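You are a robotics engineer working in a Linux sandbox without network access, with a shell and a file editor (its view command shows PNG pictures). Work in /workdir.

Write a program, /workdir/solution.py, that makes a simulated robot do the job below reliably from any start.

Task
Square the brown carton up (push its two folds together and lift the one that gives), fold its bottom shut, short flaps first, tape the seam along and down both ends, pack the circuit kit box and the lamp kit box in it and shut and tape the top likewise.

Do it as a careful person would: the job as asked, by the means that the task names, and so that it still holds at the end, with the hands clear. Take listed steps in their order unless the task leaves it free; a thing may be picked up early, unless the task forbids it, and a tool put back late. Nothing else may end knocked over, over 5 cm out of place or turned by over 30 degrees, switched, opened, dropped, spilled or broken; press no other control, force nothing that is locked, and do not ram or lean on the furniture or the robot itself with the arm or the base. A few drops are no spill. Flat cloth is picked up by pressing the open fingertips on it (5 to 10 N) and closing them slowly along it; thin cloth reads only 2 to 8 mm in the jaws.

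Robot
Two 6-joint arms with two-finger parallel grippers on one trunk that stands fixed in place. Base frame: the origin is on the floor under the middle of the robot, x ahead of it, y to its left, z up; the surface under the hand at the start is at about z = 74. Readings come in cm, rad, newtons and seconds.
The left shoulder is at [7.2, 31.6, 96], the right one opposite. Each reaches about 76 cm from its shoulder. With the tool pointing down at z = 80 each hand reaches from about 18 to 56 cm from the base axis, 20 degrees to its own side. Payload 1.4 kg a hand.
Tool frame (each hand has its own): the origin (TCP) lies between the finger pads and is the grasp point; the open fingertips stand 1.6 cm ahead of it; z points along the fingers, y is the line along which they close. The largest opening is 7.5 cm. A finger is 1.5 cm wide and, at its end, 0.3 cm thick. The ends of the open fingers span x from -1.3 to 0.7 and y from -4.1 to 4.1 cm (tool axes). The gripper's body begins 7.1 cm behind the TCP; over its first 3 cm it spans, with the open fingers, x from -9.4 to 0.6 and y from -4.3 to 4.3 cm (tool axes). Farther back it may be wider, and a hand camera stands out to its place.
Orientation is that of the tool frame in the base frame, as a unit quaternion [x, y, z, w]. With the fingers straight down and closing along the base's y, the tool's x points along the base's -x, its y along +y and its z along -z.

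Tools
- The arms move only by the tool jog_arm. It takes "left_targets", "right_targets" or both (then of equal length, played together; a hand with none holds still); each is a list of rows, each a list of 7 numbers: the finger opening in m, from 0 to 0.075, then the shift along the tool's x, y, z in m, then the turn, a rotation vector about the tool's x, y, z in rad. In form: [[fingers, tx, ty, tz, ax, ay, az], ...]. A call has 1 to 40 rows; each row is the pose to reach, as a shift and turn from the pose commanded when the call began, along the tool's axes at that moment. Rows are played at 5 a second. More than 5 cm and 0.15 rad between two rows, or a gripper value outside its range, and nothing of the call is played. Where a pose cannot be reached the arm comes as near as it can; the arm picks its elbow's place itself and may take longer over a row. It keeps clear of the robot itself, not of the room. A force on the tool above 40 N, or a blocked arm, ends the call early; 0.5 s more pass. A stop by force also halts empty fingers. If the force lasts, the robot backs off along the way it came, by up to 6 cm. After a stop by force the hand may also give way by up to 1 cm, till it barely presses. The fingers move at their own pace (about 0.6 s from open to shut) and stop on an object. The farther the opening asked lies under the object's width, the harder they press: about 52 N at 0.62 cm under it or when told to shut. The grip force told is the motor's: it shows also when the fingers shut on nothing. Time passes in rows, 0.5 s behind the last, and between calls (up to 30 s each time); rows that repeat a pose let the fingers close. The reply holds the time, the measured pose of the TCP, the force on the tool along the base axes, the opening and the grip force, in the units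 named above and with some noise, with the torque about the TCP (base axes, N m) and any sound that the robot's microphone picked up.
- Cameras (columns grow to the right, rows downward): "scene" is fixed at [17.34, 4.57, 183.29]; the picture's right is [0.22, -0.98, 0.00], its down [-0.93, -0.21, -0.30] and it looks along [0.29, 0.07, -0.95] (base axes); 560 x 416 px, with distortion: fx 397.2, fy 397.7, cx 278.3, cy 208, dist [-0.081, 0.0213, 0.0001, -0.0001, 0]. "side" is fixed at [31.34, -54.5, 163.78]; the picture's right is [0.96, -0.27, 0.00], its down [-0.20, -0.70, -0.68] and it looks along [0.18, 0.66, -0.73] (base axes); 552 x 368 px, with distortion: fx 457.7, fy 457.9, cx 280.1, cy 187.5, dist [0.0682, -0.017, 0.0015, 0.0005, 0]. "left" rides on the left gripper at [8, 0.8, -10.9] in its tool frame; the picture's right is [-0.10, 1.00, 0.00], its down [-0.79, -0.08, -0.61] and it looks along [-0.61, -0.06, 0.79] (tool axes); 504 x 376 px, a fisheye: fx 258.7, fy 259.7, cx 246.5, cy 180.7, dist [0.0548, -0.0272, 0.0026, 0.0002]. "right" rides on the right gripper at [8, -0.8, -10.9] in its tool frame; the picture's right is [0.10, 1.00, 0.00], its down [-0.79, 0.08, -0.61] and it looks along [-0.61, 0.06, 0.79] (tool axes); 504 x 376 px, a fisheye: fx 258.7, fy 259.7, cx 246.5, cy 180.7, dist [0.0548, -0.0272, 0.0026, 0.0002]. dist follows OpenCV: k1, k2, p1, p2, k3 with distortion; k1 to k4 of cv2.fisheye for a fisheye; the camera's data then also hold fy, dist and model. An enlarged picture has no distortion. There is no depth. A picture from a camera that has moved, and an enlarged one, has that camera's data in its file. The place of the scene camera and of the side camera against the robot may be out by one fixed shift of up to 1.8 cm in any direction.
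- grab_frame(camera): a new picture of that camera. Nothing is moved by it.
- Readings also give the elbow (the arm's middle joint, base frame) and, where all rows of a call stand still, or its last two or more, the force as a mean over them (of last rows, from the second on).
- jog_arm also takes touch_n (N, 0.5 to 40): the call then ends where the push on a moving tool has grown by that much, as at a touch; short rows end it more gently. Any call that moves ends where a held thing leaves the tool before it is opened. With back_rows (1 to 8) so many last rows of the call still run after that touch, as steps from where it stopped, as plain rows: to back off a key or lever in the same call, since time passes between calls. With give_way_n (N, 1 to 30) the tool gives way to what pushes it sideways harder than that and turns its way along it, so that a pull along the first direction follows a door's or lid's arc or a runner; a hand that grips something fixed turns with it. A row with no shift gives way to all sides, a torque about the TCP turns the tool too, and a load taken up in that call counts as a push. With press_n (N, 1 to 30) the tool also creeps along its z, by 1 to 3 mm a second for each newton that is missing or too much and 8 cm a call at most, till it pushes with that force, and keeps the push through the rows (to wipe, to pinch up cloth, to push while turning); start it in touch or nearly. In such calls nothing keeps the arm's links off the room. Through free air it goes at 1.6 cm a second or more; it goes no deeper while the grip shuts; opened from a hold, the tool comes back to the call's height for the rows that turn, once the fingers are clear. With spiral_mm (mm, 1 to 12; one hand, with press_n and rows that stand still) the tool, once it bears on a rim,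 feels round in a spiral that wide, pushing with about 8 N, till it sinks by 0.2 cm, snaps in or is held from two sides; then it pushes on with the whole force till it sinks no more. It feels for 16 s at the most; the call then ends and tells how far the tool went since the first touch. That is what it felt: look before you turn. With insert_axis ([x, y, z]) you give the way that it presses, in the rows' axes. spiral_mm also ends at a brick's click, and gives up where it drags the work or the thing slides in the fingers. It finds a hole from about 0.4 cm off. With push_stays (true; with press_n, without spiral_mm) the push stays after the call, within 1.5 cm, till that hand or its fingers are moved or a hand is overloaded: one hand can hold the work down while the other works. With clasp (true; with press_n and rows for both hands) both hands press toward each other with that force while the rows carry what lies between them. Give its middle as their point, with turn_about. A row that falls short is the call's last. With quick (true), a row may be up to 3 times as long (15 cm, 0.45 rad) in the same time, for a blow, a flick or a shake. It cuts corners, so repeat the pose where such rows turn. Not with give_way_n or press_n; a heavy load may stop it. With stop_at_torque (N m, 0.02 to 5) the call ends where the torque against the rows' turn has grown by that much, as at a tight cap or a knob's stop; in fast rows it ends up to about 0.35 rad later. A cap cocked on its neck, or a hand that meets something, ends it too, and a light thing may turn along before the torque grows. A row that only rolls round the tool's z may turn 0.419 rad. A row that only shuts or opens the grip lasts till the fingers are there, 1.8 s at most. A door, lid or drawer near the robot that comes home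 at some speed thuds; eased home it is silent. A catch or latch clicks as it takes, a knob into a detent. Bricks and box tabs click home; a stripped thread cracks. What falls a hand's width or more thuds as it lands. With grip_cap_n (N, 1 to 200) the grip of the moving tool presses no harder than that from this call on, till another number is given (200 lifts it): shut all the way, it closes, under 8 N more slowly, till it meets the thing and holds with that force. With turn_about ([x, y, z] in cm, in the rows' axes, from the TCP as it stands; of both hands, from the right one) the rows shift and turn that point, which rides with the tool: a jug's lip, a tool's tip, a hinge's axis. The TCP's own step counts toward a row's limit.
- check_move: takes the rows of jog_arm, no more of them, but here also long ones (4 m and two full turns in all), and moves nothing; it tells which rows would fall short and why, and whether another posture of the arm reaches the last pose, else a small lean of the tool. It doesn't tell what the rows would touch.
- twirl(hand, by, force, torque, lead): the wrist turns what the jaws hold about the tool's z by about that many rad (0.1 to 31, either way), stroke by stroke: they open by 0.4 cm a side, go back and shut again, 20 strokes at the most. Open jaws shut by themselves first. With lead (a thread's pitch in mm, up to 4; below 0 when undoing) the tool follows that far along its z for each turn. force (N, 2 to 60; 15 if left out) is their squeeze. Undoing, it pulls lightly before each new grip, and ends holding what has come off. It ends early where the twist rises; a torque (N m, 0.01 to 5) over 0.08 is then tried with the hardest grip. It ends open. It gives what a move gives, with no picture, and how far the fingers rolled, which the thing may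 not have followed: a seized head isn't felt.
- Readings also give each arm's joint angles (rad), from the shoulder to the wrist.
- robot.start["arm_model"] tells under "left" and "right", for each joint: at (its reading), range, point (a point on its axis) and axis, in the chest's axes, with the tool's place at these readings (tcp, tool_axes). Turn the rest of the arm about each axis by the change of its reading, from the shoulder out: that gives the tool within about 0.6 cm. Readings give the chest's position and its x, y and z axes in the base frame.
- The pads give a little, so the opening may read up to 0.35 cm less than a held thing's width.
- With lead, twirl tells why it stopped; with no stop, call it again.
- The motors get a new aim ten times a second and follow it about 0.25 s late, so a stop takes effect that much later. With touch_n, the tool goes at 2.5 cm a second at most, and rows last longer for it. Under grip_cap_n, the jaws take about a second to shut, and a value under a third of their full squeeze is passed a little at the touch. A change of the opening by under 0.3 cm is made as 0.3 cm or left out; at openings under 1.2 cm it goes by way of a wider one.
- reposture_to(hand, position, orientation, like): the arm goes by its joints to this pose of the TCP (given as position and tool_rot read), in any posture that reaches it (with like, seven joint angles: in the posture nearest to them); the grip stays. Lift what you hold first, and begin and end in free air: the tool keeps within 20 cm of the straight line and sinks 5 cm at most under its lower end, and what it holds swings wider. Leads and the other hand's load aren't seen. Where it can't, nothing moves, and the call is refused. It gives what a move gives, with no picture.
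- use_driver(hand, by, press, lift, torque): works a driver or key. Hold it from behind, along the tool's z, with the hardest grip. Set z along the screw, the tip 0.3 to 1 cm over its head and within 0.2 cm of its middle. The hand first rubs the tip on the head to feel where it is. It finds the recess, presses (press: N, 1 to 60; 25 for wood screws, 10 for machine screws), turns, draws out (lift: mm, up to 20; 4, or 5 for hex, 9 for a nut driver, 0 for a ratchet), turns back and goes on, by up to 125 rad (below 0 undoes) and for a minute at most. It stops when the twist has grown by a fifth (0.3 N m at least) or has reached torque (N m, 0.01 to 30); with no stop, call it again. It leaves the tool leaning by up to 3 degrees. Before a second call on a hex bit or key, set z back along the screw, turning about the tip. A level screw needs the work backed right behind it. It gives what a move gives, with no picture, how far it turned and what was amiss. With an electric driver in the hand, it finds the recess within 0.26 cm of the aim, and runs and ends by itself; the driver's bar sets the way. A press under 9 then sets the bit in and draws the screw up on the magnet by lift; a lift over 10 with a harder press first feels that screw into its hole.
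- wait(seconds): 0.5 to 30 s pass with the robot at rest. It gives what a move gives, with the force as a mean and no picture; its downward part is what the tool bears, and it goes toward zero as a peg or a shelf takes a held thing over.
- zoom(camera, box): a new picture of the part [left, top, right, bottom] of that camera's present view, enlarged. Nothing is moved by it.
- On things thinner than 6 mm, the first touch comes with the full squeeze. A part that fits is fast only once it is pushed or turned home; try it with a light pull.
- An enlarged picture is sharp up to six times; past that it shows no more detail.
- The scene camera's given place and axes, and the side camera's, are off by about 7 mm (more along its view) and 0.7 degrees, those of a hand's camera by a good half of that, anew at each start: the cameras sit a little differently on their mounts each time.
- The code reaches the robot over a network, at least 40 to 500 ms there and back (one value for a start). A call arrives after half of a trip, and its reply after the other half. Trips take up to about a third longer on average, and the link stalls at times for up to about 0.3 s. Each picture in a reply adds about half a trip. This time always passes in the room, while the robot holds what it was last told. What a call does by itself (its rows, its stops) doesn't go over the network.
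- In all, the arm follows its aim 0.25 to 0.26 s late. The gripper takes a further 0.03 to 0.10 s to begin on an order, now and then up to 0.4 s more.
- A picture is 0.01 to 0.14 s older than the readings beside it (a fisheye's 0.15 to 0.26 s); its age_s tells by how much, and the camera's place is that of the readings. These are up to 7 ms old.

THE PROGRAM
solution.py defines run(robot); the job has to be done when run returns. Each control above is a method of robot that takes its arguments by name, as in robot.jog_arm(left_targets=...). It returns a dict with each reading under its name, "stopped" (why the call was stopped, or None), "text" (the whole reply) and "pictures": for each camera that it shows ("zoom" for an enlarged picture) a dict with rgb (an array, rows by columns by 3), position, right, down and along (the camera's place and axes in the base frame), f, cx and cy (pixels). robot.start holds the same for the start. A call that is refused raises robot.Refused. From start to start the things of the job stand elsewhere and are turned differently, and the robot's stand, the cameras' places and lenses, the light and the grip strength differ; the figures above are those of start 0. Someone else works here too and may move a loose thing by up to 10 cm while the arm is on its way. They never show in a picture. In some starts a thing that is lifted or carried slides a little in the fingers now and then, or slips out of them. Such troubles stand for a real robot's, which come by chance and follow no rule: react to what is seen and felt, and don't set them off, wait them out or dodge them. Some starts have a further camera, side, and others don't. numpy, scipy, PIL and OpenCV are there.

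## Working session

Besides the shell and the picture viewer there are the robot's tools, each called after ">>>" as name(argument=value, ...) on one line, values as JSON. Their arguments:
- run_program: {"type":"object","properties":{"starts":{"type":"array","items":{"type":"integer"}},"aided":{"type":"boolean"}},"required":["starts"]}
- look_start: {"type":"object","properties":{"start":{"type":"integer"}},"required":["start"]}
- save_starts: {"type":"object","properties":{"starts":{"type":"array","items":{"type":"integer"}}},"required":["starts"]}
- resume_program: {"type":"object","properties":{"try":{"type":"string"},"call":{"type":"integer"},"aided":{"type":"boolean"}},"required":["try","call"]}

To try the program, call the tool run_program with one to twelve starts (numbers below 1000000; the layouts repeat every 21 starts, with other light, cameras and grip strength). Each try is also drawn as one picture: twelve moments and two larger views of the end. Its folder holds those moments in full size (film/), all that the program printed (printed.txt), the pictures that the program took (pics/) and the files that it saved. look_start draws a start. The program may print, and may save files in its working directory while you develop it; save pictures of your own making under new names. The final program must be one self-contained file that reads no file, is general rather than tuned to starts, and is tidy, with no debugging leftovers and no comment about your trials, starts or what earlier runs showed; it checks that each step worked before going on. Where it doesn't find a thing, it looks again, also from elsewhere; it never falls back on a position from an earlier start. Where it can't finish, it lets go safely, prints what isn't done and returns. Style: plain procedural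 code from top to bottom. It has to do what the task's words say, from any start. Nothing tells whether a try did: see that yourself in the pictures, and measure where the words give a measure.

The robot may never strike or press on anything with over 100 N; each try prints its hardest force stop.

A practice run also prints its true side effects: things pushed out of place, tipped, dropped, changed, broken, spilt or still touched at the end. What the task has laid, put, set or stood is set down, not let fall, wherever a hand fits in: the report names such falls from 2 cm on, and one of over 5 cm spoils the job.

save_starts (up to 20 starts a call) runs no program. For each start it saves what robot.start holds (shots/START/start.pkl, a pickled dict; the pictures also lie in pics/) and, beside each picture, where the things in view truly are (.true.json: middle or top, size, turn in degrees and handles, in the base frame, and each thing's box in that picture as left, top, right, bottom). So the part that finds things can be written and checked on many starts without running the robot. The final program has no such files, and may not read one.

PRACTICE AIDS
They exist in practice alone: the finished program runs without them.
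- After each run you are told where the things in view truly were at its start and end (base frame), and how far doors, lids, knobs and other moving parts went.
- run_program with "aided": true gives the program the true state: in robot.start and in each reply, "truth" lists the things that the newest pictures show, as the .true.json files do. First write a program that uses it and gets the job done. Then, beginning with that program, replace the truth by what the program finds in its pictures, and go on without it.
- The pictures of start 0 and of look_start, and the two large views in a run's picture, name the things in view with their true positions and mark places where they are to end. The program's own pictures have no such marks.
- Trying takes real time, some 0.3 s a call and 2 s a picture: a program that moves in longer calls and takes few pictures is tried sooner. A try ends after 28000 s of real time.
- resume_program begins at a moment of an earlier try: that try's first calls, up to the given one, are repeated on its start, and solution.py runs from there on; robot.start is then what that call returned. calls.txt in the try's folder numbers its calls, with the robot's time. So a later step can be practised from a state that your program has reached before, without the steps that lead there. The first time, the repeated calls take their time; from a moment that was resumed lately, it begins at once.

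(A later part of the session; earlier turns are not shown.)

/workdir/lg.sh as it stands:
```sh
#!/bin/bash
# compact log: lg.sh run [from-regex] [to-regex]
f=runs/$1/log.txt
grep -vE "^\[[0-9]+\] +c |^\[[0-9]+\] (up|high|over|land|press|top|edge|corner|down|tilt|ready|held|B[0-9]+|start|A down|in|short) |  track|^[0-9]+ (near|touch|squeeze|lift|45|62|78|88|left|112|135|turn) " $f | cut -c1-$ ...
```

>>> run_program(starts=[6,7,8,9,10,11,12,13], aided=true)

```text
start 6: the program ran to its end; ended at 519 s after 287 calls; force stops 0; side effects: none; picture: runs/084_start6/film.png
truly, at the start (base frame, cm): circuit kit box middle [57.8, 31.5, 77.2], turned -2.0 degrees; brown carton inside top [47.5, 14.5, 81.8], turned -90.0 degrees; lamp kit box middle [50.6, 43.7, 77.2], turned -52.0 degrees; brown carton back bottom flap middle [43.1, -0.5, 75.1], turned to 0.0 degrees (shut 90.0, open 0.0); brown carton right bottom flap middle [43.5, -4.0, 74.4], turned to -0.0 degrees (shut 90.0, open 0.0); brown carton front bottom flap middle [43.1, 14.5, 74.2], turned to 0.0 degrees (shut 90.0, open 0.0); brown carton back wall middle [52.0, -0.5, 75.1], turned to 178.0 degrees (shut 90.0, open 0.0); brown carton left bottom flap middle [43.5, 18.0, 74.8], turned to 0.0 degrees (shut 90.0, open 0.0); brown carton right wall middle [52.0, -4.0, 74.4], turned to 2.0 degrees (shut 90.0, open 0.0); brown carton left wall middle [52.0, 18.0, 74.8], turned to 2.0 degrees (shut 90.0, open 0.0); brown carton back top flap middle [60.9, -0.5, 75.1], turned to 0.0 degrees (shut 90.0, open 0.0); brown carton right top flap middle [60.5, -4.0, 74.4], turned to -0.0 degrees (shut 90.0, open 0.0); red tape gun middle [55.4, -24.6, 76.9], turned 10.0 degrees;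 brown carton front top flap middle [60.9, 14.5, 74.2], turned to 0.0 degrees (shut 90.0, open 0.0); brown carton left top flap middle [60.5, 18.0, 74.8], turned to 0.0 degrees (shut 90.0, open 0.0)
truly, at the end (base frame, cm): brown carton middle [43.3, 1.1, 86.6], turned -161.0 degrees; circuit kit box middle [57.8, 31.6, 77.2], turned -1.0 degrees; brown carton inside top [45.7, -6.2, 91.1], turned -161.0 degrees; lamp kit box middle [50.6, 43.7, 77.2], turned -52.0 degrees; red tape gun middle [78.9, -16.8, 76.7], turned -92.0 degrees; brown carton back bottom flap middle [47.0, -9.9, 91.7], turned to 90.3 degrees (shut 90.0, open 0.0); brown carton back wall middle [48.2, -13.5, 86.6], turned to 90.1 degrees (shut 90.0, open 0.0); brown carton left bottom flap middle [52.7, -3.9, 91.3], turned to 90.0 degrees (shut 90.0, open 0.0); brown carton left wall middle [56.3, -2.6, 86.6], turned to 89.9 degrees (shut 90.0, open 0.0); brown carton front bottom flap middle [44.5, -2.5, 91.7], turned to 90.3 degrees (shut 90.0, open 0.0); brown carton back top flap middle [48.2, -13.4, 77.8], turned to 1.1 degrees (shut 90.0, open 0.0); brown carton right bottom flap middle [38.8, -8.6, 91.3], turned to 90.0 degrees (shut 90.0, open 0.0); brown carton left top flap middle [56.3, -2.7, 78.2], turned to 1.0 degrees (shut 90.0, open 0.0); brown carton right wall middle [35.1, -9.8, 86.6], turned to 89.9 degrees (shut 90.0, open 0.0)
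truly, parts that move: brown carton back bottom flap turns from 90 (shut) to 0 (open) degrees: 0 at the start, -1.7 to 90.3 on the way, 90.3 at the end; brown carton right bottom flap turns from 90 (shut) to 0 (open) degrees: -0 at the start, -0.1 to 117.5 on the way, 90 at the end; brown carton front bottom flap turns from 90 (shut) to 0 (open) degrees: 0 at the start, -1.6 to 90.3 on the way, 90.3 at the end; brown carton back wall turns from 90 (shut) to 0 (open) degrees: 178 at the start, 45 to 178 on the way, 90.1 at the end; brown carton left bottom flap turns from 90 (shut) to 0 (open) degrees: 0 at the start, 0 to 118.1 on the way, 90 at the end; brown carton right wall turns from 90 (shut) to 0 (open) degrees: 2 at the start, 2 to 135 on the way, 89.9 at the end; brown carton left wall turns from 90 (shut) to 0 (open) degrees: 2 at the start, 2 to 135 on the way, 89.9 at the end; brown carton back top flap turns from 90 (shut) to 0 (open) degrees: 0 at the start, -0.6 to 8.4 on the way, 1.1 at the end
Stopped: the tape gun is not to be seen. Not done: tape the bottom, pack the kit boxes, fold the top shut, tape the top.

start 7: the program ran to its end; ended at 131 s after 79 calls; force stops 0; side effects: none; picture: runs/084_start7/film.png
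truly, at the start (base frame, cm): brown carton middle [52.0, 4.5, 74.2], turned -90.0 degrees; circuit kit box middle [60.1, 20.4, 77.2], turned -3.0 degrees; brown carton inside top [47.5, 4.5, 81.8], turned -90.0 degrees; lamp kit box middle [52.5, 42.1, 77.2], turned 51.0 degrees; brown carton back bottom flap middle [43.1, -10.5, 75.1], turned to 0.0 degrees (shut 90.0, open 0.0); brown carton front bottom flap middle [43.1, 4.5, 74.2], turned to 0.0 degrees (shut 90.0, open 0.0); brown carton right bottom flap middle [43.5, -14.0, 74.4], turned to -0.0 degrees (shut 90.0, open 0.0); brown carton left bottom flap middle [43.5, 8.0, 74.8], turned to 0.0 degrees (shut 90.0, open 0.0); brown carton back wall middle [52.0, -10.5, 75.1], turned to 178.0 degrees (shut 90.0, open 0.0); brown carton right wall middle [52.0, -14.0, 74.4], turned to 2.0 degrees (shut 90.0, open 0.0); brown carton left wall middle [52.0, 8.0, 74.8], turned to 2.0 degrees (shut 90.0, open 0.0); brown carton back top flap middle [60.9, -10.5, 75.1], turned to 0.0 degrees (shut 90.0, open 0.0); brown carton right top flap middle [60.5, -14.0, 74.4], turned to -0.0 degrees (shut 90.0, open 0.0); brown carton front top flap middle [60.9, 4.5, 74.2], turned to 0.0 degrees (shut 90.0, open 0.0); brown carton left top flap middle [60.5, 8.0, 74.8], turned to 0.0 degrees (shut 90.0, open 0.0)
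truly, at the end (base frame, cm): brown carton middle [52.0, 4.5, 74.2], turned -90.0 degrees; circuit kit box middle [60.1, 20.4, 77.2], turned -3.0 degrees; brown carton inside top [47.5, 4.5, 81.8], turned -90.0 degrees; lamp kit box middle [52.5, 42.1, 77.2], turned 51.0 degrees; red tape gun middle [55.4, -34.6, 76.9], turned 10.0 degrees
truly, parts that move: brown carton back bottom flap turns from 90 (shut) to 0 (open) degrees: 0 at the start, 0 to 0 on the way, 0 at the end; brown carton front bottom flap turns from 90 (shut) to 0 (open) degrees: 0 at the start, 0 to 0 on the way, 0 at the end; brown carton right bottom flap turns from 90 (shut) to 0 (open) degrees: -0 at the start, -0 to -0 on the way, -0 at the end; brown carton left bottom flap turns from 90 (shut) to 0 (open) degrees: 0 at the start, 0 to 0 on the way, 0 at the end; brown carton back wall turns from 90 (shut) to 0 (open) degrees: 178 at the start, 178 to 178 on the way, 178 at the end; brown carton right wall turns from 90 (shut) to 0 (open) degrees: 2 at the start, 2 to 2 on the way, 2 at the end; brown carton left wall turns from 90 (shut) to 0 (open) degrees: 2 at the start, 2 to 2 on the way, 2 at the end; brown carton back top flap turns from 90 (shut) to 0 (open) degrees: 0 at the start, 0 to 0 on the way, 0 at the end
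Stopped: the kit boxes could not be set aside. Not done: square the carton up, stand it bottom up, fold the bottom shut, tape the bottom, pack the kit boxes, fold the top shut, tape the top.

start 8: the program ran to its end; ended at 317 s after 140 calls; force stops 3, the hardest at 57 N; side effects: scrap tray was pushed out of place; carton back bottom is still touched; carton right bottom is still touched; picture: runs/084_start8/film.png
truly, at the start (base frame, cm): brown carton middle [47.9, 15.3, 74.2], turned -24.0 degrees; circuit kit box middle [43.7, 34.5, 77.2], turned -5.0 degrees; brown carton inside top [46.1, 11.2, 81.8], turned -24.0 degrees; lamp kit box middle [50.2, 45.1, 77.2], turned -23.0 degrees; brown carton left bottom flap middle [41.2, 9.0, 74.8], turned to 0.0 degrees (shut 90.0, open 0.0); brown carton front bottom flap middle [44.3, 7.2, 74.2], turned to 0.0 degrees (shut 90.0, open 0.0); brown carton left wall middle [44.7, 16.7, 74.8], turned to 2.0 degrees (shut 90.0, open 0.0); brown carton back bottom flap middle [57.9, 1.0, 75.1], turned to 0.0 degrees (shut 90.0, open 0.0); brown carton left top flap middle [48.2, 24.5, 74.8], turned to 0.0 degrees (shut 90.0, open 0.0); brown carton front top flap middle [51.6, 23.4, 74.2], turned to 0.0 degrees (shut 90.0, open 0.0); brown carton right bottom flap middle [61.3, -0.1, 74.4], turned to -0.0 degrees (shut 90.0, open 0.0); red tape gun middle [53.6, -20.3, 76.9], turned -6.0 degrees; brown carton back wall middle [61.6, 9.1, 75.1], turned to 178.0 degrees (shut 90.0, open 0.0)
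truly, at the end (base frame, cm): brown carton middle [42.5, -45.6, 86.4], turned 179.0 degrees; circuit kit box middle [41.4, -8.4, 77.2], turned -51.0 degrees; lamp kit box middle [50.2, 45.1, 77.2], turned -23.0 degrees; brown carton right bottom flap middle [24.1, -46.7, 94.9], turned to -9.9 degrees (shut 90.0, open 0.0); brown carton back bottom flap middle [27.6, -47.4, 95.1], turned to 11.0 degrees (shut 90.0, open 0.0); brown carton right wall middle [24.0, -45.6, 86.5], turned to 2.0 degrees (shut 90.0, open 0.0); brown carton back wall middle [27.5, -46.3, 86.4], turned to 178.0 degrees (shut 90.0, open 0.0); brown carton front bottom flap middle [42.6, -47.0, 95.2], turned to -7.6 degrees (shut 90.0, open 0.0); brown carton right top flap middle [24.0, -43.5, 78.3], turned to -4.6 degrees (shut 90.0, open 0.0); brown carton back top flap middle [27.5, -44.1, 77.8], turned to 5.2 degrees (shut 90.0, open 0.0); brown carton left bottom flap middle [46.1, -48.0, 94.6], turned to 1.2 degrees (shut 90.0, open 0.0); brown carton left wall middle [46.0, -46.3, 86.3], turned to 2.0 degrees (shut 90.0, open 0.0); brown carton front top flap middle [42.5, -43.6, 77.8], turned to -1.8 degrees (shut 90.0, open 0.0); brown carton left top flap middle [46.0, -44.4, 78.0], turned to 1.1 degrees (shut 90.0, open 0.0); red tape gun middle [51.9, -51.6, 76.9], turned -7.0 degrees; scrap tray middle [55.9, -63.6, 75.5], turned -106.0 degrees
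truly, parts that move: brown carton left bottom flap turns from 90 (shut) to 0 (open) degrees: 0 at the start, 0 to 12 on the way, 1.2 at the end; brown carton front bottom flap turns from 90 (shut) to 0 (open) degrees: 0 at the start, -20.5 to 1.3 on the way, -7.6 at the end; brown carton left wall turns from 90 (shut) to 0 (open) degrees: 2 at the start, 2 to 135 on the way, 2 at the end; brown carton back bottom flap turns from 90 (shut) to 0 (open) degrees: 0 at the start, -10.6 to 24.3 on the way, 11 at the end; brown carton left top flap turns from 90 (shut) to 0 (open) degrees: 0 at the start, -1.3 to 2.1 on the way, 1.1 at the end; brown carton front top flap turns from 90 (shut) to 0 (open) degrees: 0 at the start, -9.7 to 1.5 on the way, -1.8 at the end; brown carton right bottom flap turns from 90 (shut) to 0 (open) degrees: -0 at the start, -22.8 to 7.9 on the way, -9.9 at the end; brown carton back wall turns from 90 (shut) to 0 (open) degrees: 178 at the start, 45 to 178 on the way, 178 at the end
Stopped: the carton is not to be seen. Not done: fold the bottom shut, tape the bottom, pack the kit boxes, fold the top shut, tape the top.

start 9: the program ran to its end; ended at 762 s after 369 calls; force stops 0; side effects: none; picture: runs/084_start9/film.png
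truly, at the start (base frame, cm): brown carton middle [42.0, -0.5, 74.2], turned -90.0 degrees; circuit kit box middle [49.9, 18.2, 77.2], turned 165.0 degrees; brown carton inside top [37.5, -0.5, 81.8], turned -90.0 degrees; lamp kit box middle [42.0, 35.9, 77.2], turned -128.0 degrees; brown carton back bottom flap middle [33.1, -15.5, 75.1], turned to 0.0 degrees (shut 90.0, open 0.0); brown carton front bottom flap middle [33.1, -0.5, 74.2], turned to 0.0 degrees (shut 90.0, open 0.0); brown carton left bottom flap middle [33.5, 3.0, 74.8], turned to 0.0 degrees (shut 90.0, open 0.0); brown carton back wall middle [42.0, -15.5, 75.1], turned to 178.0 degrees (shut 90.0, open 0.0); brown carton left wall middle [42.0, 3.0, 74.8], turned to 2.0 degrees (shut 90.0, open 0.0); brown carton right wall middle [42.0, -19.0, 74.4], turned to 2.0 degrees (shut 90.0, open 0.0); brown carton back top flap middle [50.9, -15.5, 75.1], turned to 0.0 degrees (shut 90.0, open 0.0); brown carton front top flap middle [50.9, -0.5, 74.2], turned to 0.0 degrees (shut 90.0, open 0.0); brown carton left top flap middle [50.5, 3.0, 74.8], turned to 0.0 degrees (shut 90.0, open 0.0); red tape gun middle [45.4, -39.6, 76.9], turned 10.0 degrees
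truly, at the end (base frame, cm): brown carton middle [44.2, -6.8, 79.2], turned 9.0 degrees; circuit kit box middle [44.9, -19.6, 78.0], turned 9.0 degrees; brown carton inside top [45.3, -14.3, 74.8], turned 9.0 degrees; lamp kit box middle [44.3, -12.3, 78.0], turned 12.0 degrees; red tape gun middle [46.0, -39.7, 76.9], turned 10.0 degrees; brown carton left top flap middle [38.0, -15.5, 83.9], turned to 90.0 degrees (shut 90.0, open 0.0); brown carton left wall middle [34.2, -16.1, 79.2], turned to 90.3 degrees (shut 90.0, open 0.0); brown carton back wall middle [46.4, -22.0, 79.2], turned to 89.7 degrees (shut 90.0, open 0.0); brown carton back top flap middle [45.8, -18.2, 84.3], turned to 90.0 degrees (shut 90.0, open 0.0); brown carton left bottom flap middle [38.0, -15.5, 74.5], turned to 89.7 degrees (shut 90.0, open 0.0); brown carton back bottom flap middle [45.8, -18.2, 74.2], turned to 90.0 degrees (shut 90.0, open 0.0); scrap tray middle [51.5, -73.0, 75.5], turned -90.0 degrees; brown carton front top flap middle [44.7, -10.5, 84.3], turned to 90.3 degrees (shut 90.0, open 0.0)
truly, parts that move: brown carton back bottom flap turns from 90 (shut) to 0 (open) degrees: 0 at the start, -1.8 to 90.3 on the way, 90 at the end; brown carton front bottom flap turns from 90 (shut) to 0 (open) degrees: 0 at the start, -0.9 to 90.3 on the way, 90 at the end; brown carton left bottom flap turns from 90 (shut) to 0 (open) degrees: 0 at the start, 0 to 120.4 on the way, 89.7 at the end; brown carton back wall turns from 90 (shut) to 0 (open) degrees: 178 at the start, 45 to 178 on the way, 89.7 at the end; brown carton left wall turns from 90 (shut) to 0 (open) degrees: 2 at the start, 2 to 135.1 on the way, 90.3 at the end; brown carton right wall turns from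 90 (shut) to 0 (open) degrees: 2 at the start, 2 to 135.1 on the way, 90.3 at the end; brown carton back top flap turns from 90 (shut) to 0 (open) degrees: 0 at the start, -0.3 to 90.3 on the way, 90 at the end; brown carton front top flap turns from 90 (shut) to 0 (open) degrees: 0 at the start, -3.9 to 90.3 on the way, 90.3 at the end

start 10: the program ran to its end; ended at 866 s after 382 calls; force stops 0; side effects: none; picture: runs/084_start10/film.png
truly, at the start (base frame, cm): brown carton middle [49.7, 2.6, 74.2], turned -82.0 degrees; circuit kit box middle [64.0, 23.0, 77.2], turned 174.0 degrees; brown carton inside top [45.3, 2.0, 81.8], turned -82.0 degrees; lamp kit box middle [50.5, 36.1, 77.2], turned 179.0 degrees; brown carton front bottom flap middle [40.9, 1.3, 74.2], turned to 0.0 degrees (shut 90.0, open 0.0); brown carton back bottom flap middle [43.0, -13.5, 75.1], turned to 0.0 degrees (shut 90.0, open 0.0); brown carton left bottom flap middle [40.8, 4.9, 74.8], turned to 0.0 degrees (shut 90.0, open 0.0); brown carton right bottom flap middle [43.9, -16.9, 74.4], turned to -0.0 degrees (shut 90.0, open 0.0); brown carton back wall middle [51.8, -12.2, 75.1], turned to 178.0 degrees (shut 90.0, open 0.0); brown carton left wall middle [49.2, 6.1, 74.8], turned to 2.0 degrees (shut 90.0, open 0.0); brown carton right wall middle [52.3, -15.7, 74.4], turned to 2.0 degrees (shut 90.0, open 0.0); brown carton left top flap middle [57.6, 7.3, 74.8], turned to 0.0 degrees (shut 90.0, open 0.0); brown carton front top flap middle [58.5, 3.9, 74.2], turned to 0.0 degrees (shut 90.0, open 0.0); brown carton back top flap middle [60.6, -11.0, 75.1], turned to 0.0 degrees (shut 90.0, open 0.0); brown carton right top flap middle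 [60.7, -14.5, 74.4], turned to -0.0 degrees (shut 90.0, open 0.0)
truly, at the end (base frame, cm): brown carton middle [46.7, -8.6, 86.6], turned -179.0 degrees; circuit kit box middle [64.0, 23.0, 77.2], turned 174.0 degrees; brown carton inside top [46.9, -16.3, 91.1], turned -179.0 degrees; lamp kit box middle [50.5, 36.1, 77.2], turned 179.0 degrees; brown carton back wall middle [46.8, -24.0, 86.6], turned to 91.0 degrees (shut 90.0, open 0.0); brown carton right wall middle [35.6, -16.6, 86.6], turned to 89.0 degrees (shut 90.0, open 0.0); brown carton right bottom flap middle [39.4, -16.5, 91.3], turned to 90.0 degrees (shut 90.0, open 0.0); brown carton back bottom flap middle [46.8, -20.1, 91.7], turned to 90.3 degrees (shut 90.0, open 0.0); brown carton back top flap middle [46.8, -23.8, 77.8], turned to 2.9 degrees (shut 90.0, open 0.0); brown carton right top flap middle [35.6, -16.5, 78.2], turned to -0.0 degrees (shut 90.0, open 0.0); brown carton front bottom flap middle [46.8, -12.4, 91.7], turned to 90.3 degrees (shut 90.0, open 0.0); brown carton left bottom flap middle [54.1, -16.0, 91.3], turned to 90.0 degrees (shut 90.0, open 0.0)
truly, parts that move: brown carton front bottom flap turns from 90 (shut) to 0 (open) degrees: 0 at the start, -1.5 to 90.3 on the way, 90.3 at the end; brown carton back bottom flap turns from 90 (shut) to 0 (open) degrees: 0 at the start, -1.7 to 90.3 on the way, 90.3 at the end; brown carton left bottom flap turns from 90 (shut) to 0 (open) degrees: 0 at the start, 0 to 121 on the way, 90 at the end; brown carton right bottom flap turns from 90 (shut) to 0 (open) degrees: -0 at the start, -0 to 118.2 on the way, 90 at the end; brown carton back wall turns from 90 (shut) to 0 (open) degrees: 178 at the start, 45 to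 178 on the way, 91 at the end; brown carton left wall turns from 90 (shut) to 0 (open) degrees: 2 at the start, 2 to 135.1 on the way, 89 at the end; brown carton right wall turns from 90 (shut) to 0 (open) degrees: 2 at the start, 2 to 135.1 on the way, 89 at the end; brown carton left top flap turns from 90 (shut) to 0 (open) degrees: 0 at the start, 0 to 0.9 on the way, 0.5 at the end
Stopped: the tape does not run all along the seam and down both ends. Not done: tape the bottom, pack the kit boxes, fold the top shut, tape the top.

start 11: the program ran to its end; ended at 922 s after 428 calls; force stops 0; side effects: none; picture: runs/084_start11/film.png
truly, at the start (base frame, cm): circuit kit box middle [38.2, 38.4, 77.2], turned 106.0 degrees; brown carton inside top [48.4, 8.0, 81.8], turned -87.0 degrees; lamp kit box middle [48.8, 43.9, 77.2], turned 90.0 degrees; red tape gun middle [47.9, -25.8, 76.9], turned -13.0 degrees; brown carton right bottom flap middle [45.2, -10.6, 74.4], turned to -0.0 degrees (shut 90.0, open 0.0); brown carton back bottom flap middle [44.7, -7.1, 75.1], turned to 0.0 degrees (shut 90.0, open 0.0); scrap tray middle [51.5, -63.0, 75.5], turned -90.0 degrees; brown carton back wall middle [53.6, -6.7, 75.1], turned to 178.0 degrees (shut 90.0, open 0.0)
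truly, at the end (base frame, cm): brown carton middle [39.7, -1.8, 79.2], turned 15.0 degrees; circuit kit box middle [42.0, -14.4, 78.0], turned 15.0 degrees; lamp kit box middle [40.1, -7.5, 78.0], turned -164.0 degrees; scrap tray middle [51.5, -63.0, 75.5], turned -90.0 degrees; red tape gun middle [48.1, -25.8, 76.9], turned -13.0 degrees; brown carton left top flap middle [34.7, -11.1, 83.9], turned to 90.0 degrees (shut 90.0, open 0.0); brown carton left wall middle [31.0, -12.1, 79.2], turned to 89.3 degrees (shut 90.0, open 0.0); brown carton back wall middle [43.8, -16.6, 79.2], turned to 90.7 degrees (shut 90.0, open 0.0); brown carton back top flap middle [42.9, -12.9, 84.3], turned to 90.0 degrees (shut 90.0, open 0.0)
truly, parts that move: brown carton right bottom flap turns from 90 (shut) to 0 (open) degrees: -0 at the start, -0.1 to 118.8 on the way, 89.7 at the end; brown carton back bottom flap turns from 90 (shut) to 0 (open) degrees: 0 at the start, -1.7 to 90.3 on the way, 90 at the end; brown carton back wall turns from 90 (shut) to 0 (open) degrees: 178 at the start, 45 to 178 on the way, 90.7 at the end; brown carton left bottom flap turns from 90 (shut) to 0 (open) degrees: 0 at the start, 0 to 119.4 on the way, 89.7 at the end; brown carton front bottom flap turns from 90 (shut) to 0 (open) degrees: 0 at the start, -1.2 to 90.3 on the way, 90 at the end; brown carton left wall turns from 90 (shut) to 0 (open) degrees: 2 at the start, 2 to 135 on the way, 89.3 at the end; brown carton back top flap turns from 90 (shut) to 0 (open) degrees: 0 at the start, -0.2 to 90.3 on the way, 90 at the end; brown carton left top flap turns from 90 (shut) to 0 (open) degrees: 0 at the start, 0 to 102.5 on the way, 90 at the end

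start 12: the program ran to its end; ended at 143 s after 79 calls; force stops 0; side effects: none; picture: runs/084_start12/film.png
truly, at the start (base frame, cm): circuit kit box middle [46.3, 26.7, 77.2], turned 0.0 degrees; brown carton inside top [46.0, 10.9, 81.8], turned -106.0 degrees; lamp kit box middle [38.3, 41.5, 77.2], turned -58.0 degrees; red tape gun middle [45.9, -27.6, 76.9], turned 20.0 degrees; brown carton left bottom flap middle [43.1, 15.5, 74.8], turned to 0.0 degrees (shut 90.0, open 0.0); brown carton front bottom flap middle [41.7, 12.2, 74.2], turned to 0.0 degrees (shut 90.0, open 0.0); brown carton left wall middle [51.3, 13.1, 74.8], turned to 2.0 degrees (shut 90.0, open 0.0); brown carton right bottom flap middle [36.9, -5.6, 74.4], turned to -0.0 degrees (shut 90.0, open 0.0); brown carton right wall middle [45.0, -8.1, 74.4], turned to 2.0 degrees (shut 90.0, open 0.0); scrap tray middle [51.5, -63.0, 75.5], turned -90.0 degrees; brown carton back bottom flap middle [37.5, -2.2, 75.1], turned to 0.0 degrees (shut 90.0, open 0.0); brown carton back wall middle [46.0, -4.7, 75.1], turned to 178.0 degrees (shut 90.0, open 0.0); brown carton back top flap middle [54.5, -7.2, 75.1], turned to 0.0 degrees (shut 90.0, open 0.0); brown carton left top flap middle [59.4, 10.6, 74.8], turned to 0.0 degrees (shut 90.0, open 0.0)
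truly, at the end (base frame, cm): brown carton middle [50.3, 9.7, 74.2], turned -106.0 degrees; circuit kit box middle [46.3, 26.7, 77.2], turned 0.0 degrees; brown carton inside top [46.0, 10.9, 81.8], turned -106.0 degrees; lamp kit box middle [38.3, 41.5, 77.2], turned -58.0 degrees; red tape gun middle [45.9, -27.6, 76.9], turned 20.0 degrees; scrap tray middle [51.5, -63.0, 75.5], turned -90.0 degrees; brown carton left bottom flap middle [43.1, 15.5, 74.8], turned to 0.0 degrees (shut 90.0, open 0.0); buzzer middle [51.5, -82.0, 89.2], turned -90.0 degrees
truly, parts that move: brown carton left bottom flap turns from 90 (shut) to 0 (open) degrees: 0 at the start, 0 to 0 on the way, 0 at the end; brown carton front bottom flap turns from 90 (shut) to 0 (open) degrees: 0 at the start, 0 to 0 on the way, 0 at the end; brown carton left wall turns from 90 (shut) to 0 (open) degrees: 2 at the start, 2 to 2 on the way, 2 at the end; brown carton right bottom flap turns from 90 (shut) to 0 (open) degrees: -0 at the start, -0 to -0 on the way, -0 at the end; brown carton right wall turns from 90 (shut) to 0 (open) degrees: 2 at the start, 2 to 2 on the way, 2 at the end; brown carton back bottom flap turns from 90 (shut) to 0 (open) degrees: 0 at the start, 0 to 0 on the way, 0 at the end; brown carton back wall turns from 90 (shut) to 0 (open) degrees: 178 at the start, 178 to 178 on the way, 178 at the end; brown carton back top flap turns from 90 (shut) to 0 (open) degrees: 0 at the start, 0 to 0 on the way, 0 at the end
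Stopped: the kit boxes could not be set aside. Not done: square the carton up, stand it bottom up, fold the bottom shut, tape the bottom, pack the kit boxes, fold the top shut, tape the top.

start 13: the program ran to its end; ended at 1039 s after 477 calls; force stops 0; side effects: none; picture: runs/084_start13/film.png
truly, at the start (base frame, cm): circuit kit box middle [49.5, 23.0, 77.2], turned 2.0 degrees; brown carton inside top [42.5, 4.5, 81.8], turned -90.0 degrees; lamp kit box middle [50.4, 36.1, 77.2], turned 103.0 degrees; red tape gun middle [50.4, -34.6, 76.9], turned 10.0 degrees; brown carton left bottom flap middle [38.5, 8.0, 74.8], turned to 0.0 degrees (shut 90.0, open 0.0); brown carton right bottom flap middle [38.5, -14.0, 74.4], turned to -0.0 degrees (shut 90.0, open 0.0); brown carton front bottom flap middle [38.1, 4.5, 74.2], turned to 0.0 degrees (shut 90.0, open 0.0); brown carton left wall middle [47.0, 8.0, 74.8], turned to 2.0 degrees (shut 90.0, open 0.0); brown carton back bottom flap middle [38.1, -10.5, 75.1], turned to 0.0 degrees (shut 90.0, open 0.0); brown carton right wall middle [47.0, -14.0, 74.4], turned to 2.0 degrees (shut 90.0, open 0.0); brown carton back wall middle [47.0, -10.5, 75.1], turned to 178.0 degrees (shut 90.0, open 0.0); brown carton left top flap middle [55.5, 8.0, 74.8], turned to 0.0 degrees (shut 90.0, open 0.0); brown carton front top flap middle [55.9, 4.5, 74.2], turned to 0.0 degrees (shut 90.0, open 0.0); brown carton back top flap middle [55.9, -10.5, 75.1], turned to 0.0 degrees (shut 90.0, open 0.0)
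truly, at the end (base frame, cm): brown carton middle [41.5, -0.9, 79.2], turned 18.0 degrees; circuit kit box middle [42.1, -6.3, 78.0], turned -160.0 degrees; brown carton inside top [43.8, -8.2, 74.8], turned 18.0 degrees; lamp kit box middle [44.5, -13.4, 78.0], turned 18.0 degrees; brown carton back top flap middle [45.2, -11.8, 84.3], turned to 89.5 degrees (shut 90.0, open 0.0); brown carton back wall middle [46.3, -15.5, 79.2], turned to 90.9 degrees (shut 90.0, open 0.0); brown carton left top flap middle [36.9, -10.4, 83.9], turned to 89.9 degrees (shut 90.0, open 0.0); brown carton right top flap middle [51.0, -6.0, 83.9], turned to 89.9 degrees (shut 90.0, open 0.0); brown carton front top flap middle [42.7, -4.5, 84.3], turned to 90.3 degrees (shut 90.0, open 0.0); brown carton back bottom flap middle [45.2, -11.8, 74.2], turned to 90.0 degrees (shut 90.0, open 0.0); brown carton left wall middle [33.3, -11.6, 79.2], turned to 89.1 degrees (shut 90.0, open 0.0); brown carton right wall middle [54.6, -4.8, 79.2], turned to 89.1 degrees (shut 90.0, open 0.0); brown carton left bottom flap middle [36.9, -10.4, 74.5], turned to 89.7 degrees (shut 90.0, open 0.0); brown carton front bottom flap middle [42.7, -4.5, 74.2], turned to 90.0 degrees (shut 90.0, open 0.0); red tape gun middle [40.7, -60.1, 76.9], turned 30.0 degrees; carton leaflet middle [87.4, -3.0, 87.3], turned -90.0 degrees
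truly, parts that move: brown carton left bottom flap turns from 90 (shut) to 0 (open) degrees: 0 at the start, 0 to 119.8 on the way, 89.7 at the end; brown carton right bottom flap turns from 90 (shut) to 0 (open) degrees: -0 at the start, -0 to 117.9 on the way, 89.7 at the end; brown carton front bottom flap turns from 90 (shut) to 0 (open) degrees: 0 at the start, -1.5 to 90.3 on the way, 90 at the end; brown carton left wall turns from 90 (shut) to 0 (open) degrees: 2 at the start, 2 to 135.1 on the way, 89.1 at the end; brown carton back bottom flap turns from 90 (shut) to 0 (open) degrees: 0 at the start, -1.7 to 90.3 on the way, 90 at the end; brown carton right wall turns from 90 (shut) to 0 (open) degrees: 2 at the start, 2 to 90.4 on the way, 89.1 at the end; brown carton back wall turns from 90 (shut) to 0 (open) degrees: 178 at the start, 45 to 178 on the way, 90.9 at the end; brown carton left top flap turns from 90 (shut) to 0 (open) degrees: 0 at the start, 0 to 104.2 on the way, 89.9 at the end
Stopped: the tape gun is not to be seen. Not done: tape the top.
```

```bash
cd /workdir; for s in 7 12; do echo "-- $s"; ./lg.sh 084_start$s | head -12; done; echo "-- 6"; W=120 ./lg.sh 084_start6 | sed -n '/tape the bottom/,$p'; echo "-- 13";  W=120 ./lg.sh 084_start13 | sed -n '/tape the bottom/,$p' | grep -v -E "^flaps|^pack|confirm|inside|pinched|swung"
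```

```text
-- 7
==== [0] find the things
  locate ['yellow'] 0.06,0.06,0.72 0.61
  locate ['card'] 0.08,0.11,0.36 0.6
  locate ['purple'] 0.10,0.06,0.57 0.62
  locate ['yellow'] 0.06,0.06,0.72 0.61
[39] calibrated -1.0,-0.6,0.0,-3.5,-1.3,-0.5 -1.8,-0.1,-0.1,3.5,1.8,2.7 52.3,-4.0,-91.4 60.9,19.4,-3.9 53.8,41.3,-129.7 70.1,-38.6,9.6
==== [39] square the carton up
square at 52.3,-3.9,-91.2 -> 52.3,-3.9,-91.2 margin 10
shift circuit kit box left 60.9,19.4,-4.1 -> 66.0,21.0,-8.5 margin 16 h 2.5 p 35
  locate ['purple'] 0.11,0.11,0.74 0.46
  confirm circuit kit box None None
shift circuit kit box left 60.9,19.4,-4.1 -> 66.0,21.0,-8.5 margin 16 h 2.5 p 35
-- 12
==== [0] find the things
  locate ['orange', 'red'] 0.02,0.05,0.22 0.58
[39] calibrated 0.7,-0.6,-0.1,4.4,-0.9,-0.5 1.2,-0.2,0.9,-0.3,-2.0,0.8 47.4,2.8,-106.0 45.3,27.0,-179.1 37.1,41.6,-56.9 60.8,-27.6,20.4
==== [39] square the carton up
square at 47.3,2.6,-106.1 -> 46.0,2.0,-100.0 margin 8
shift circuit kit box left 45.2,27.0,-179.3 -> 60.0,36.0,-123.7 margin 16 h 2.5 p 35
  locate ['purple'] 4.99,0.33,1.18 0.33
  confirm circuit kit box None None
shift circuit kit box left 45.2,27.0,-179.3 -> 60.0,36.0,-123.7 margin 16 h 2.5 p 35
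  locate ['purple'] 4.99,0.30,1.21 0.33
  confirm circuit kit box None None
shift circuit kit box left 45.2,27.0,-179.3 -> 60.0,36.0,-123.7 margin 16 h 2.5 p 35
-- 6
==== [120] tape the bottom
flaps 44.2,-9.2,-174.9,90.0,90.0 0.12,0.09,0.89,10.00,10.00 0.96
gun pitch 75 margin 6.9
  locate ['orange', 'red'] 0.09,0.16,0.42 0.44
  confirm tape gun -0.08,-0.10,-0.19 None
[133] gripped R 50.7,-27.8,76.8 e0.1,-0.1,-0.1/0 F-7,-0,2 g2.2 
[137]  L 39.4,-8.7,91.9 e-0.3,0.4,-1.5/2 F-0,-2,22 g4.8 
[159]  L 46.3,-7.9,91.7 e-0.9,0.1,-1.2/3 F-3,4,23 g0.0 
[170] heard snap
flaps 45.2,-9.2,-174.5,46.0,48.5 0.14,0.09,0.85,10.00,9.22 0.88
flaps 45.3,-9.2,-174.5,90.0,90.0 0.15,0.10,0.98,10.00,10.00 0.84
gun pitch 75 margin 0.4
  locate ['orange', 'red'] 0.17,0.45,1.03 0.33
  confirm tape gun -0.26,-0.29,-0.54 None
[195] gripped R 51.2,-27.7,76.8 e0.1,-0.1,-0.1/1 F-7,-0,1 g2.2 
!! [197] right margin -4.9 clear 18.7 [ 6. 69. 14. 78. 75. 95.]
!! [198] right margin -4.9 clear 18.7 [ 6. 69. 14. 78. 75. 95.]
!! [199] right margin -4.9 clear 18.7 [ 6. 69. 14. 78. 75. 95.]
[200]  L 40.5,-9.2,92.0 e-0.3,0.2,-1.5/1 F1,-2,22 g4.8 
!! [200] right margin 0.5 clear 19.4 [ 6. 65. 21. 75. 75. 95.]
[220] STOP stopped in row 6 (right hand): the arm was blocked; the commanded pose is now the measured one
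[231]  L 49.1,-8.8,92.4 e0.8,-0.8,-0.5/1 F-3,3,17 g0.0 
[262] heard thud
flaps 45.3,-6.4,-161.8,49.2,45.6 0.08,0.08,0.62,6.30,9.52 0.95
flaps 45.3,-6.4,-161.7,90.0,90.0 0.10,0.08,0.62,10.00,10.00 0.94
  locate ['orange', 'red'] 5.00,5.00,15.00 0.0
  locate ['orange', 'red'] 0.41,0.12,0.98 0.42
  locate ['orange', 'red'] 0.41,0.13,0.99 0.43
!! [280] hands -4.7
!! [282] hands -4.7
  locate ['orange', 'red'] 0.16,0.16,0.82 0.28
Stopped: the tape gun is not to be seen. Not done: tape the bottom, pack the kit boxes, fold the top shut, tape the top.
-- 13
==== [121] tape the bottom
  locate ['orange', 'red'] 0.72,0.20,1.65 0.36
[132] find tape gun took 6 calls 64.4,-38.4,9.4 -> 64.4,-38.2,8.8
gun pitch 51 margin 11.8
[138] gripped R 45.0,-38.0,76.8 e0.0,-0.1,-0.1/1 F2,1,4 g2.2 
[141]  L 36.7,-7.9,92.0 e-0.2,0.1,-1.5/1 F-0,1,21 g4.8 
[163]  L 44.0,-6.4,91.8 e-0.6,0.3,-1.1/2 F-4,4,19 g0.0 
[174] heard snap
  tape 0.57,0.54,0.52,0.52,0.50,0.49,0.46,0.41,0.40,0.35,0.30
  tape 0.28,0.26,0.30,0.33,0.31
  tape 0.67,0.63,0.59,0.57,0.56
==== [191] pack the kit boxes
fold at 39.0,-4.0,-95.0 margin 12.0
slide (-1, 60) margin 12
[226] gripped L 51.6,34.2,77.9 e0.3,0.0,-0.0/1 F-7,-0,0 g4.7 
[234] let go L 42.8,-6.4,78.2 e0.3,-0.1,-0.2/1 F-4,3,2 g6.2 
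[246] gripped L 39.4,43.3,77.8 e0.1,0.1,-0.1/0 F0,-1,0 g4.7 
[255] let go L 36.6,-6.0,78.4 e-0.1,-0.1,0.1/0 F-6,6,5 g6.2 
fold at 39.1,-3.8,-94.8 margin 12.0
==== [259] fold the top shut
tape at 42.2,-10.8,-164.0,42.0 margin 9.9
==== [295] tape the top
gun pitch 36 margin 6.5
  locate ['orange', 'red'] 0.22,0.29,1.21 0.25
[307] gripped R 45.4,-37.6,76.8 e-0.1,-0.0,-0.1/0 F-1,-0,5 g2.2 
[312]  L 37.3,-13.0,84.7 e-0.1,0.1,-1.6/1 F0,-1,25 g4.8 
[334]  L 44.0,-9.7,84.1 e-0.6,0.7,-1.6/3 F-5,6,22 g0.0 
[354] heard snap
  tape 0.52,0.53,0.51,0.53,0.51,0.49,0.46,0.45,0.46,0.42,0.40
  tape 0.22,0.23,0.28,0.26,0.28
  tape 0.00,-0.03,0.00,-0.02,0.00
gun pitch 33 margin 1.6
!! [378] right margin 22.3 clear 0.2 [ -3.  23. 152. -56.   1.  -5.]
!! [379] right margin 22.6 clear 0.2 [ -3.  31. 152. -63.   1.  -5.]
!! [380] right margin 22.6 clear 0.2 [ -3.  31. 152. -63.   1.  -5.]
[381] gripped R 43.0,-29.9,75.3 e-1.4,3.4,-1.6/8 F-0,1,4 g0.0 
!! [381] right margin 22.6 clear 0.2 [ -3.  31. 152. -63.   1.  -5.]
gun pitch 33 margin 1.6
  locate ['orange', 'red'] 0.27,0.45,1.11 0.54
!! [388] right margin 24.9 clear 0.2 [-11.  26. 149. -54.  18. -17.]
!! [389] right margin 25.1 clear 0.2 [-11.  31. 149. -59.  18. -17.]
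!! [390] right margin 25.1 clear 0.2 [-11.  31. 149. -59.  18. -17.]
[391] gripped R 46.6,-31.8,78.9 e2.0,2.5,2.0/6 F4,-3,16 g0.0 
!! [391] right margin 25.1 clear 0.2 [-11.  31. 149. -59.  18. -17.]
  locate ['orange', 'red'] 0.35,0.93,4.64 0.55
  locate ['orange', 'red'] 0.81,0.26,1.82 0.33
[399] find tape gun took 6 calls 64.0,-34.6,9.8 -> 58.8,-35.8,-8.8
gun pitch 33 margin 1.6
  locate ['orange', 'red'] 0.05,0.12,0.25 0.65
!! [403] right margin 13.6 clear 0.2 [  8.  22. 161. -62. -13.   4.]
!! [404] right margin 13.8 clear 0.2 [  8.  28. 161. -68. -13.   4.]
!! [405] right margin 13.8 clear 0.2 [  8.  28. 161. -68. -13.   4.]
[406] gripped R 31.1,-30.9,80.0 e-9.3,-1.1,3.1/23 F-2,0,-0 g2.1 
!! [407] hands 2.7
!! [408] right margin 0.3 clear 19.3 [14. 61. 19. 83. 35. 78.]
[409] STOP stopped in row 3 (left hand): the arm was blocked (hand on something outside); the commanded pose is now the 
[411]  L 39.1,-10.8,85.8 e0.0,-0.0,0.0/0 F-1,4,1 g4.8 
[436]  L 45.0,-6.0,84.1 e-1.0,0.8,-1.7/3 F-5,8,23 g0.0 
[450] STOP stopped in row 2 (right hand): the held thing left the tool; the commanded pose is now the measured one
DROPPED 450 36.2,-64.2,93.9
  locate ['orange', 'red'] 5.00,5.00,15.00 0.0
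  locate ['orange', 'red'] 0.78,0.17,1.69 0.39
  locate ['orange', 'red'] 0.90,0.17,2.00 0.38
!! [470] hands -3.4
!! [472] hands -1.8
  locate ['orange', 'red'] 0.85,0.18,1.93 0.12
Stopped: the tape gun is not to be seen. Not done: tape the top.
```

```bash
cd /workdir && echo "-- 10"; W=110 ./lg.sh 084_start10 | sed -n '/fold the bottom/,$p' | grep -v -E "pinched|swung|\]  L"; sed -n '/tape the bottom/,/  tape /p' runs/084_start10/log.txt | grep -v " c " | cut -c1-130 | head -45
```

```text
-- 10
==== [71] fold the bottom shut
flaps 43.5,1.7,-94.8,-2.2,0.4 0.09,0.10,0.57,1.11,3.71 0.89
tape at 45.5,-15.6,-184.0,60.0 margin 11.1
flaps 45.0,-15.7,-184.8,21.4,-1.6 0.11,0.12,0.83,1.66,2.19 1.0
flaps 45.5,-15.7,-182.8,54.1,43.7 0.11,0.14,1.05,4.97,4.50 0.76
==== [106] tape the bottom
flaps 45.5,-16.3,-182.0,90.0,90.0 0.09,0.10,0.79,10.00,10.00 1.0
gun pitch 60 margin 5.9
  confirm tape gun 0.07,0.07,0.19 0.15,0.25,0.93
[119] gripped R 61.1,-39.4,76.7 e0.0,0.0,-0.2/0 F6,-1,2 g2.2 
[155] heard snap
flaps 45.8,-16.4,-180.8,90.0,90.0 0.09,0.08,0.62,10.00,10.00 0.96
  tape 0.55,0.56,0.56,0.57,0.56,0.55,0.57,0.57,0.58,0.56,0.55
  tape -0.06,-0.06,-0.05,-0.03,-0.07
  tape 0.68,0.60,0.64,0.65,0.60
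flaps 45.8,-16.4,-180.7,90.0,90.0 0.11,0.10,0.81,10.00,10.00 0.94
gun pitch 60 margin 1.0
  confirm tape gun 0.05,0.07,0.22 0.06,-0.09,0.59
[184] gripped R 60.9,-39.7,77.1 e-0.2,-0.0,0.2/1 F-2,1,3 g2.2 
!! [186] right margin -1.5 clear 20.5 [-4. 62. 17. 88. 63. 85.]
!! [187] right margin -1.5 clear 20.5 [-4. 62. 17. 88. 63. 85.]
!! [188] right margin -1.5 clear 20.5 [-4. 62. 17. 88. 63. 85.]
[221] heard snap
flaps 46.1,-16.5,-178.8,90.0,90.0 0.08,0.08,0.57,10.00,10.00 0.96
  tape 0.59,0.57,0.56,0.56,0.55,0.57,0.56,0.56,0.55,0.54,0.56
  tape 0.01,-0.00,0.02,0.01,0.01
  tape 0.68,0.62,0.63,0.56,0.60
flaps 46.1,-16.4,-179.2,90.0,90.0 0.09,0.10,0.74,10.00,10.00 0.98
gun pitch 57 margin -8.2
  confirm tape gun 0.02,0.03,0.10 0.10,0.02,0.67
[250] gripped R 62.0,-39.5,76.9 e0.3,-0.0,0.0/0 F-10,2,2 g2.2 
!! [251] right margin 0.5 clear 18.7 [-4. 57. 21. 85. 61. 83.]
!! [252] right margin -5.3 clear 19.9 [-4. 61. 13. 89. 61. 83.]
!! [253] right margin -5.3 clear 19.9 [-4. 63. 13. 91. 61. 83.]
!! [254] right margin -5.3 clear 19.9 [-4. 63. 13. 91. 61. 83.]
!! [255] right margin -5.3 clear 19.9 [-4. 63. 13. 91. 61. 83.]
!! [260] right margin 0.1 clear 21.2 [-4. 57. 23. 88. 61. 83.]
[291] heard snap
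flaps 46.0,-16.2,-177.8,90.0,90.0 0.09,0.08,0.65,10.00,10.00 0.98
  tape 0.58,0.58,0.56,0.57,0.58,0.56,0.55,0.57,0.56,0.56,0.55
  tape 0.04,0.04,0.03,0.05,0.07
  tape 0.66,0.65,0.62,0.59,0.58
flaps 46.2,-16.4,-179.7,90.0,90.0 0.08,0.10,0.72,10.00,10.00 0.98
gun pitch 57 margin -6.0
  confirm tape gun -0.02,0.02,0.05 0.09,0.09,0.78
[321] gripped R 60.7,-39.5,76.4 e-0.2,-0.0,-0.5/0 F4,-1,-0 g2.2 
!! [323] right margin -5.3 clear 19.9 [-4. 62. 13. 89. 61. 84.]
!! [324] right margin -5.3 clear 19.9 [-4. 63. 13. 91. 60. 84.]
!! [325] right margin -5.3 clear 19.9 [-4. 63. 13. 91. 60. 84.]
!! [326] right margin -5.3 clear 19.9 [-4. 63. 13. 91. 60. 84.]
[362] heard snap
flaps 46.4,-16.4,-179.2,90.0,90.0 0.08,0.08,0.62,10.00,10.00 0.94
  tape 0.56,0.57,0.58,0.55,0.56,0.57,0.56,0.57,0.56,0.55,0.56
  tape 0.00,-0.01,-0.01,0.01,0.02
  tape 0.66,0.64,0.60,0.60,0.57
Stopped: the tape does not run all along the seam and down both ends. Not done: tape the bottom, pack the kit 
==== [106] tape the bottom
[110] held L 41.2,-15.2,92.9 e0.1,0.1,-0.5/0 F1,-1,9 g4.8 
flaps 45.5,-16.3,-182.0,90.0,90.0 0.09,0.10,0.79,10.00,10.00 1.0
gun pitch 60 margin 5.9
  confirm tape gun 0.07,0.07,0.19 0.15,0.25,0.93
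[119] gripped R 61.1,-39.4,76.7 e0.0,0.0,-0.2/0 F6,-1,2 g2.2 
[122] ready roller true -13.4,0.6,-3.7 l16 read -13.5,0.1,-3.9 l17 F11,-2,-7 dc-0.1,0.4 z86.6 y179 
[122]  L 40.9,-15.2,91.9 e-0.1,0.1,-1.5/1 F1,-2,23 g4.8 
[123] press 4.0 roller true -12.5,0.6,-4.6 l16 read -12.1,-0.0,-4.8 l16 F-16,2,-3 dc-0.1,0.4 z86.6 y179 
[124] press 7.0 roller true -12.4,0.7,-4.2 l17 read -11.9,0.0,-4.2 l16 F-17,2,-2 dc-0.1,0.4 z86.6 y179 rip
[125] up roller true -12.5,0.5,-2.7 l19 read -11.6,-0.2,-2.8 l17 F-17,2,-3 dc-0.1,0.4 z86.6 y179 rip
[126] up roller true -12.5,0.5,-1.1 l21 read -11.6,-0.1,-1.2 l19 F-10,-1,-6 dc-0.1,0.4 z86.6 y179 rip
[127] up roller true -7.2,-1.6,1.2 l14 read -6.5,-2.5,1.1 l12 F-9,3,2 dc-0.1,0.4 z86.6 y179 rip
  track 0.1,-0.0,0.5
[129] high roller true -12.1,-0.2,3.8 l25 read -11.6,-0.5,3.6 l25 F-4,1,-0 dc0.0,0.4 z86.6 y179 
  track -0.0,-0.0,-0.0
[131] over roller true -10.4,0.1,2.3 l27 read -10.1,-0.1,2.1 l26 F-10,3,-1 dc-0.0,0.3 z86.6 y179 
[132] land roller true -10.2,0.5,1.2 l28 read -9.7,0.3,0.6 l27 F-3,2,8 dc-0.0,0.3 z86.6 y179 rip
[133] press roller true -9.7,0.4,1.1 l32 read -9.2,0.3,0.6 l31 F-6,2,5 dc-0.0,0.3 z86.6 y179 
  track 0.1,-0.0,0.7
[137] top roller true -3.5,0.1,1.2 l37 read -2.8,0.1,0.6 l36 F-5,0,5 dc0.1,0.3 z86.6 y179 rip, rip, rip
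  track -0.0,0.0,0.2
[139] top roller true 1.4,0.4,1.2 l42 read 2.0,0.1,0.5 l41 F-4,-0,4 dc0.1,0.4 z86.6 y179 rip, rip
  track -0.1,0.0,-1.4
[141] top roller true 6.4,-0.0,1.2 l47 read 6.9,-0.1,0.5 l46 F-3,2,5 dc-0.1,0.4 z86.6 y179 rip, rip
  track 0.0,-0.0,0.2
[144] held roller true 6.4,-0.1,1.2 l47 read 6.9,-0.1,0.4 l46 F-1,1,5 dc-0.1,0.6 z86.6 y179 
[144]  L 48.3,-15.3,91.8 e-0.4,0.3,-1.1/2 F-4,3,22 g0.0 
[145] edge roller true 9.8,-0.1,1.1 l49 read 10.1,0.1,0.5 l48 F-2,-0,4 dc-0.1,0.8 z86.6 y179 rip, rip
  track 0.0,-0.5,0.6
[147] corner roller true 13.3,-0.0,0.9 l52 read 13.7,-0.8,0.3 l51 F-1,1,-2 dc-0.0,0.3 z86.6 y179 
[149] corner roller true 12.7,0.6,-1.9 l54 read 13.0,-0.4,-2.4 l54 F-0,4,-2 dc-0.0,0.3 z86.6 y179 
[150] press -4.0 roller true 12.6,0.5,-2.5 l53 read 12.6,-0.1,-2.7 l53 F4,-1,-7 dc-0.0,0.3 z86.6 y179 
[151] press -7.0 roller true 12.5,0.6,-2.3 l53 read 12.4,0.1,-2.4 l54 F6,-3,-7 dc-0.0,0.3 z86.6 y179 rip
[152] down roller true 12.4,0.4,-3.5 l53 read 12.4,0.1,-3.6 l53 F8,1,-1 dc-0.0,0.3 z86.6 y179 
[153] down roller true 12.5,0.6,-5.1 l49 read 12.3,0.1,-5.0 l50 F6,1,-2 dc-0.0,0.3 z86.6 y179 rip
[154] tilt roller true 12.4,0.3,-4.8 l45 read 12.1,-0.1,-4.9 l46 F9,-3,-8 dc-0.2,0.3 z86.6 y179 
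[155] heard snap
[155] tilt roller true 12.8,0.1,-4.9 l39 read 12.0,-0.2,-4.8 l41 F11,-2,-8 dc-0.4,0.2 z86.6 y180 snap
flaps 45.8,-16.4,-180.8,90.0,90.0 0.09,0.08,0.62,10.00,10.00 0.96
  tape 0.55,0.56,0.56,0.57,0.56,0.55,0.57,0.57,0.58,0.56,0.55
Stopped: the tape does not run all along the seam and down both ends. Not done: tape the bottom, pack the kit boxes, fold the top 
```

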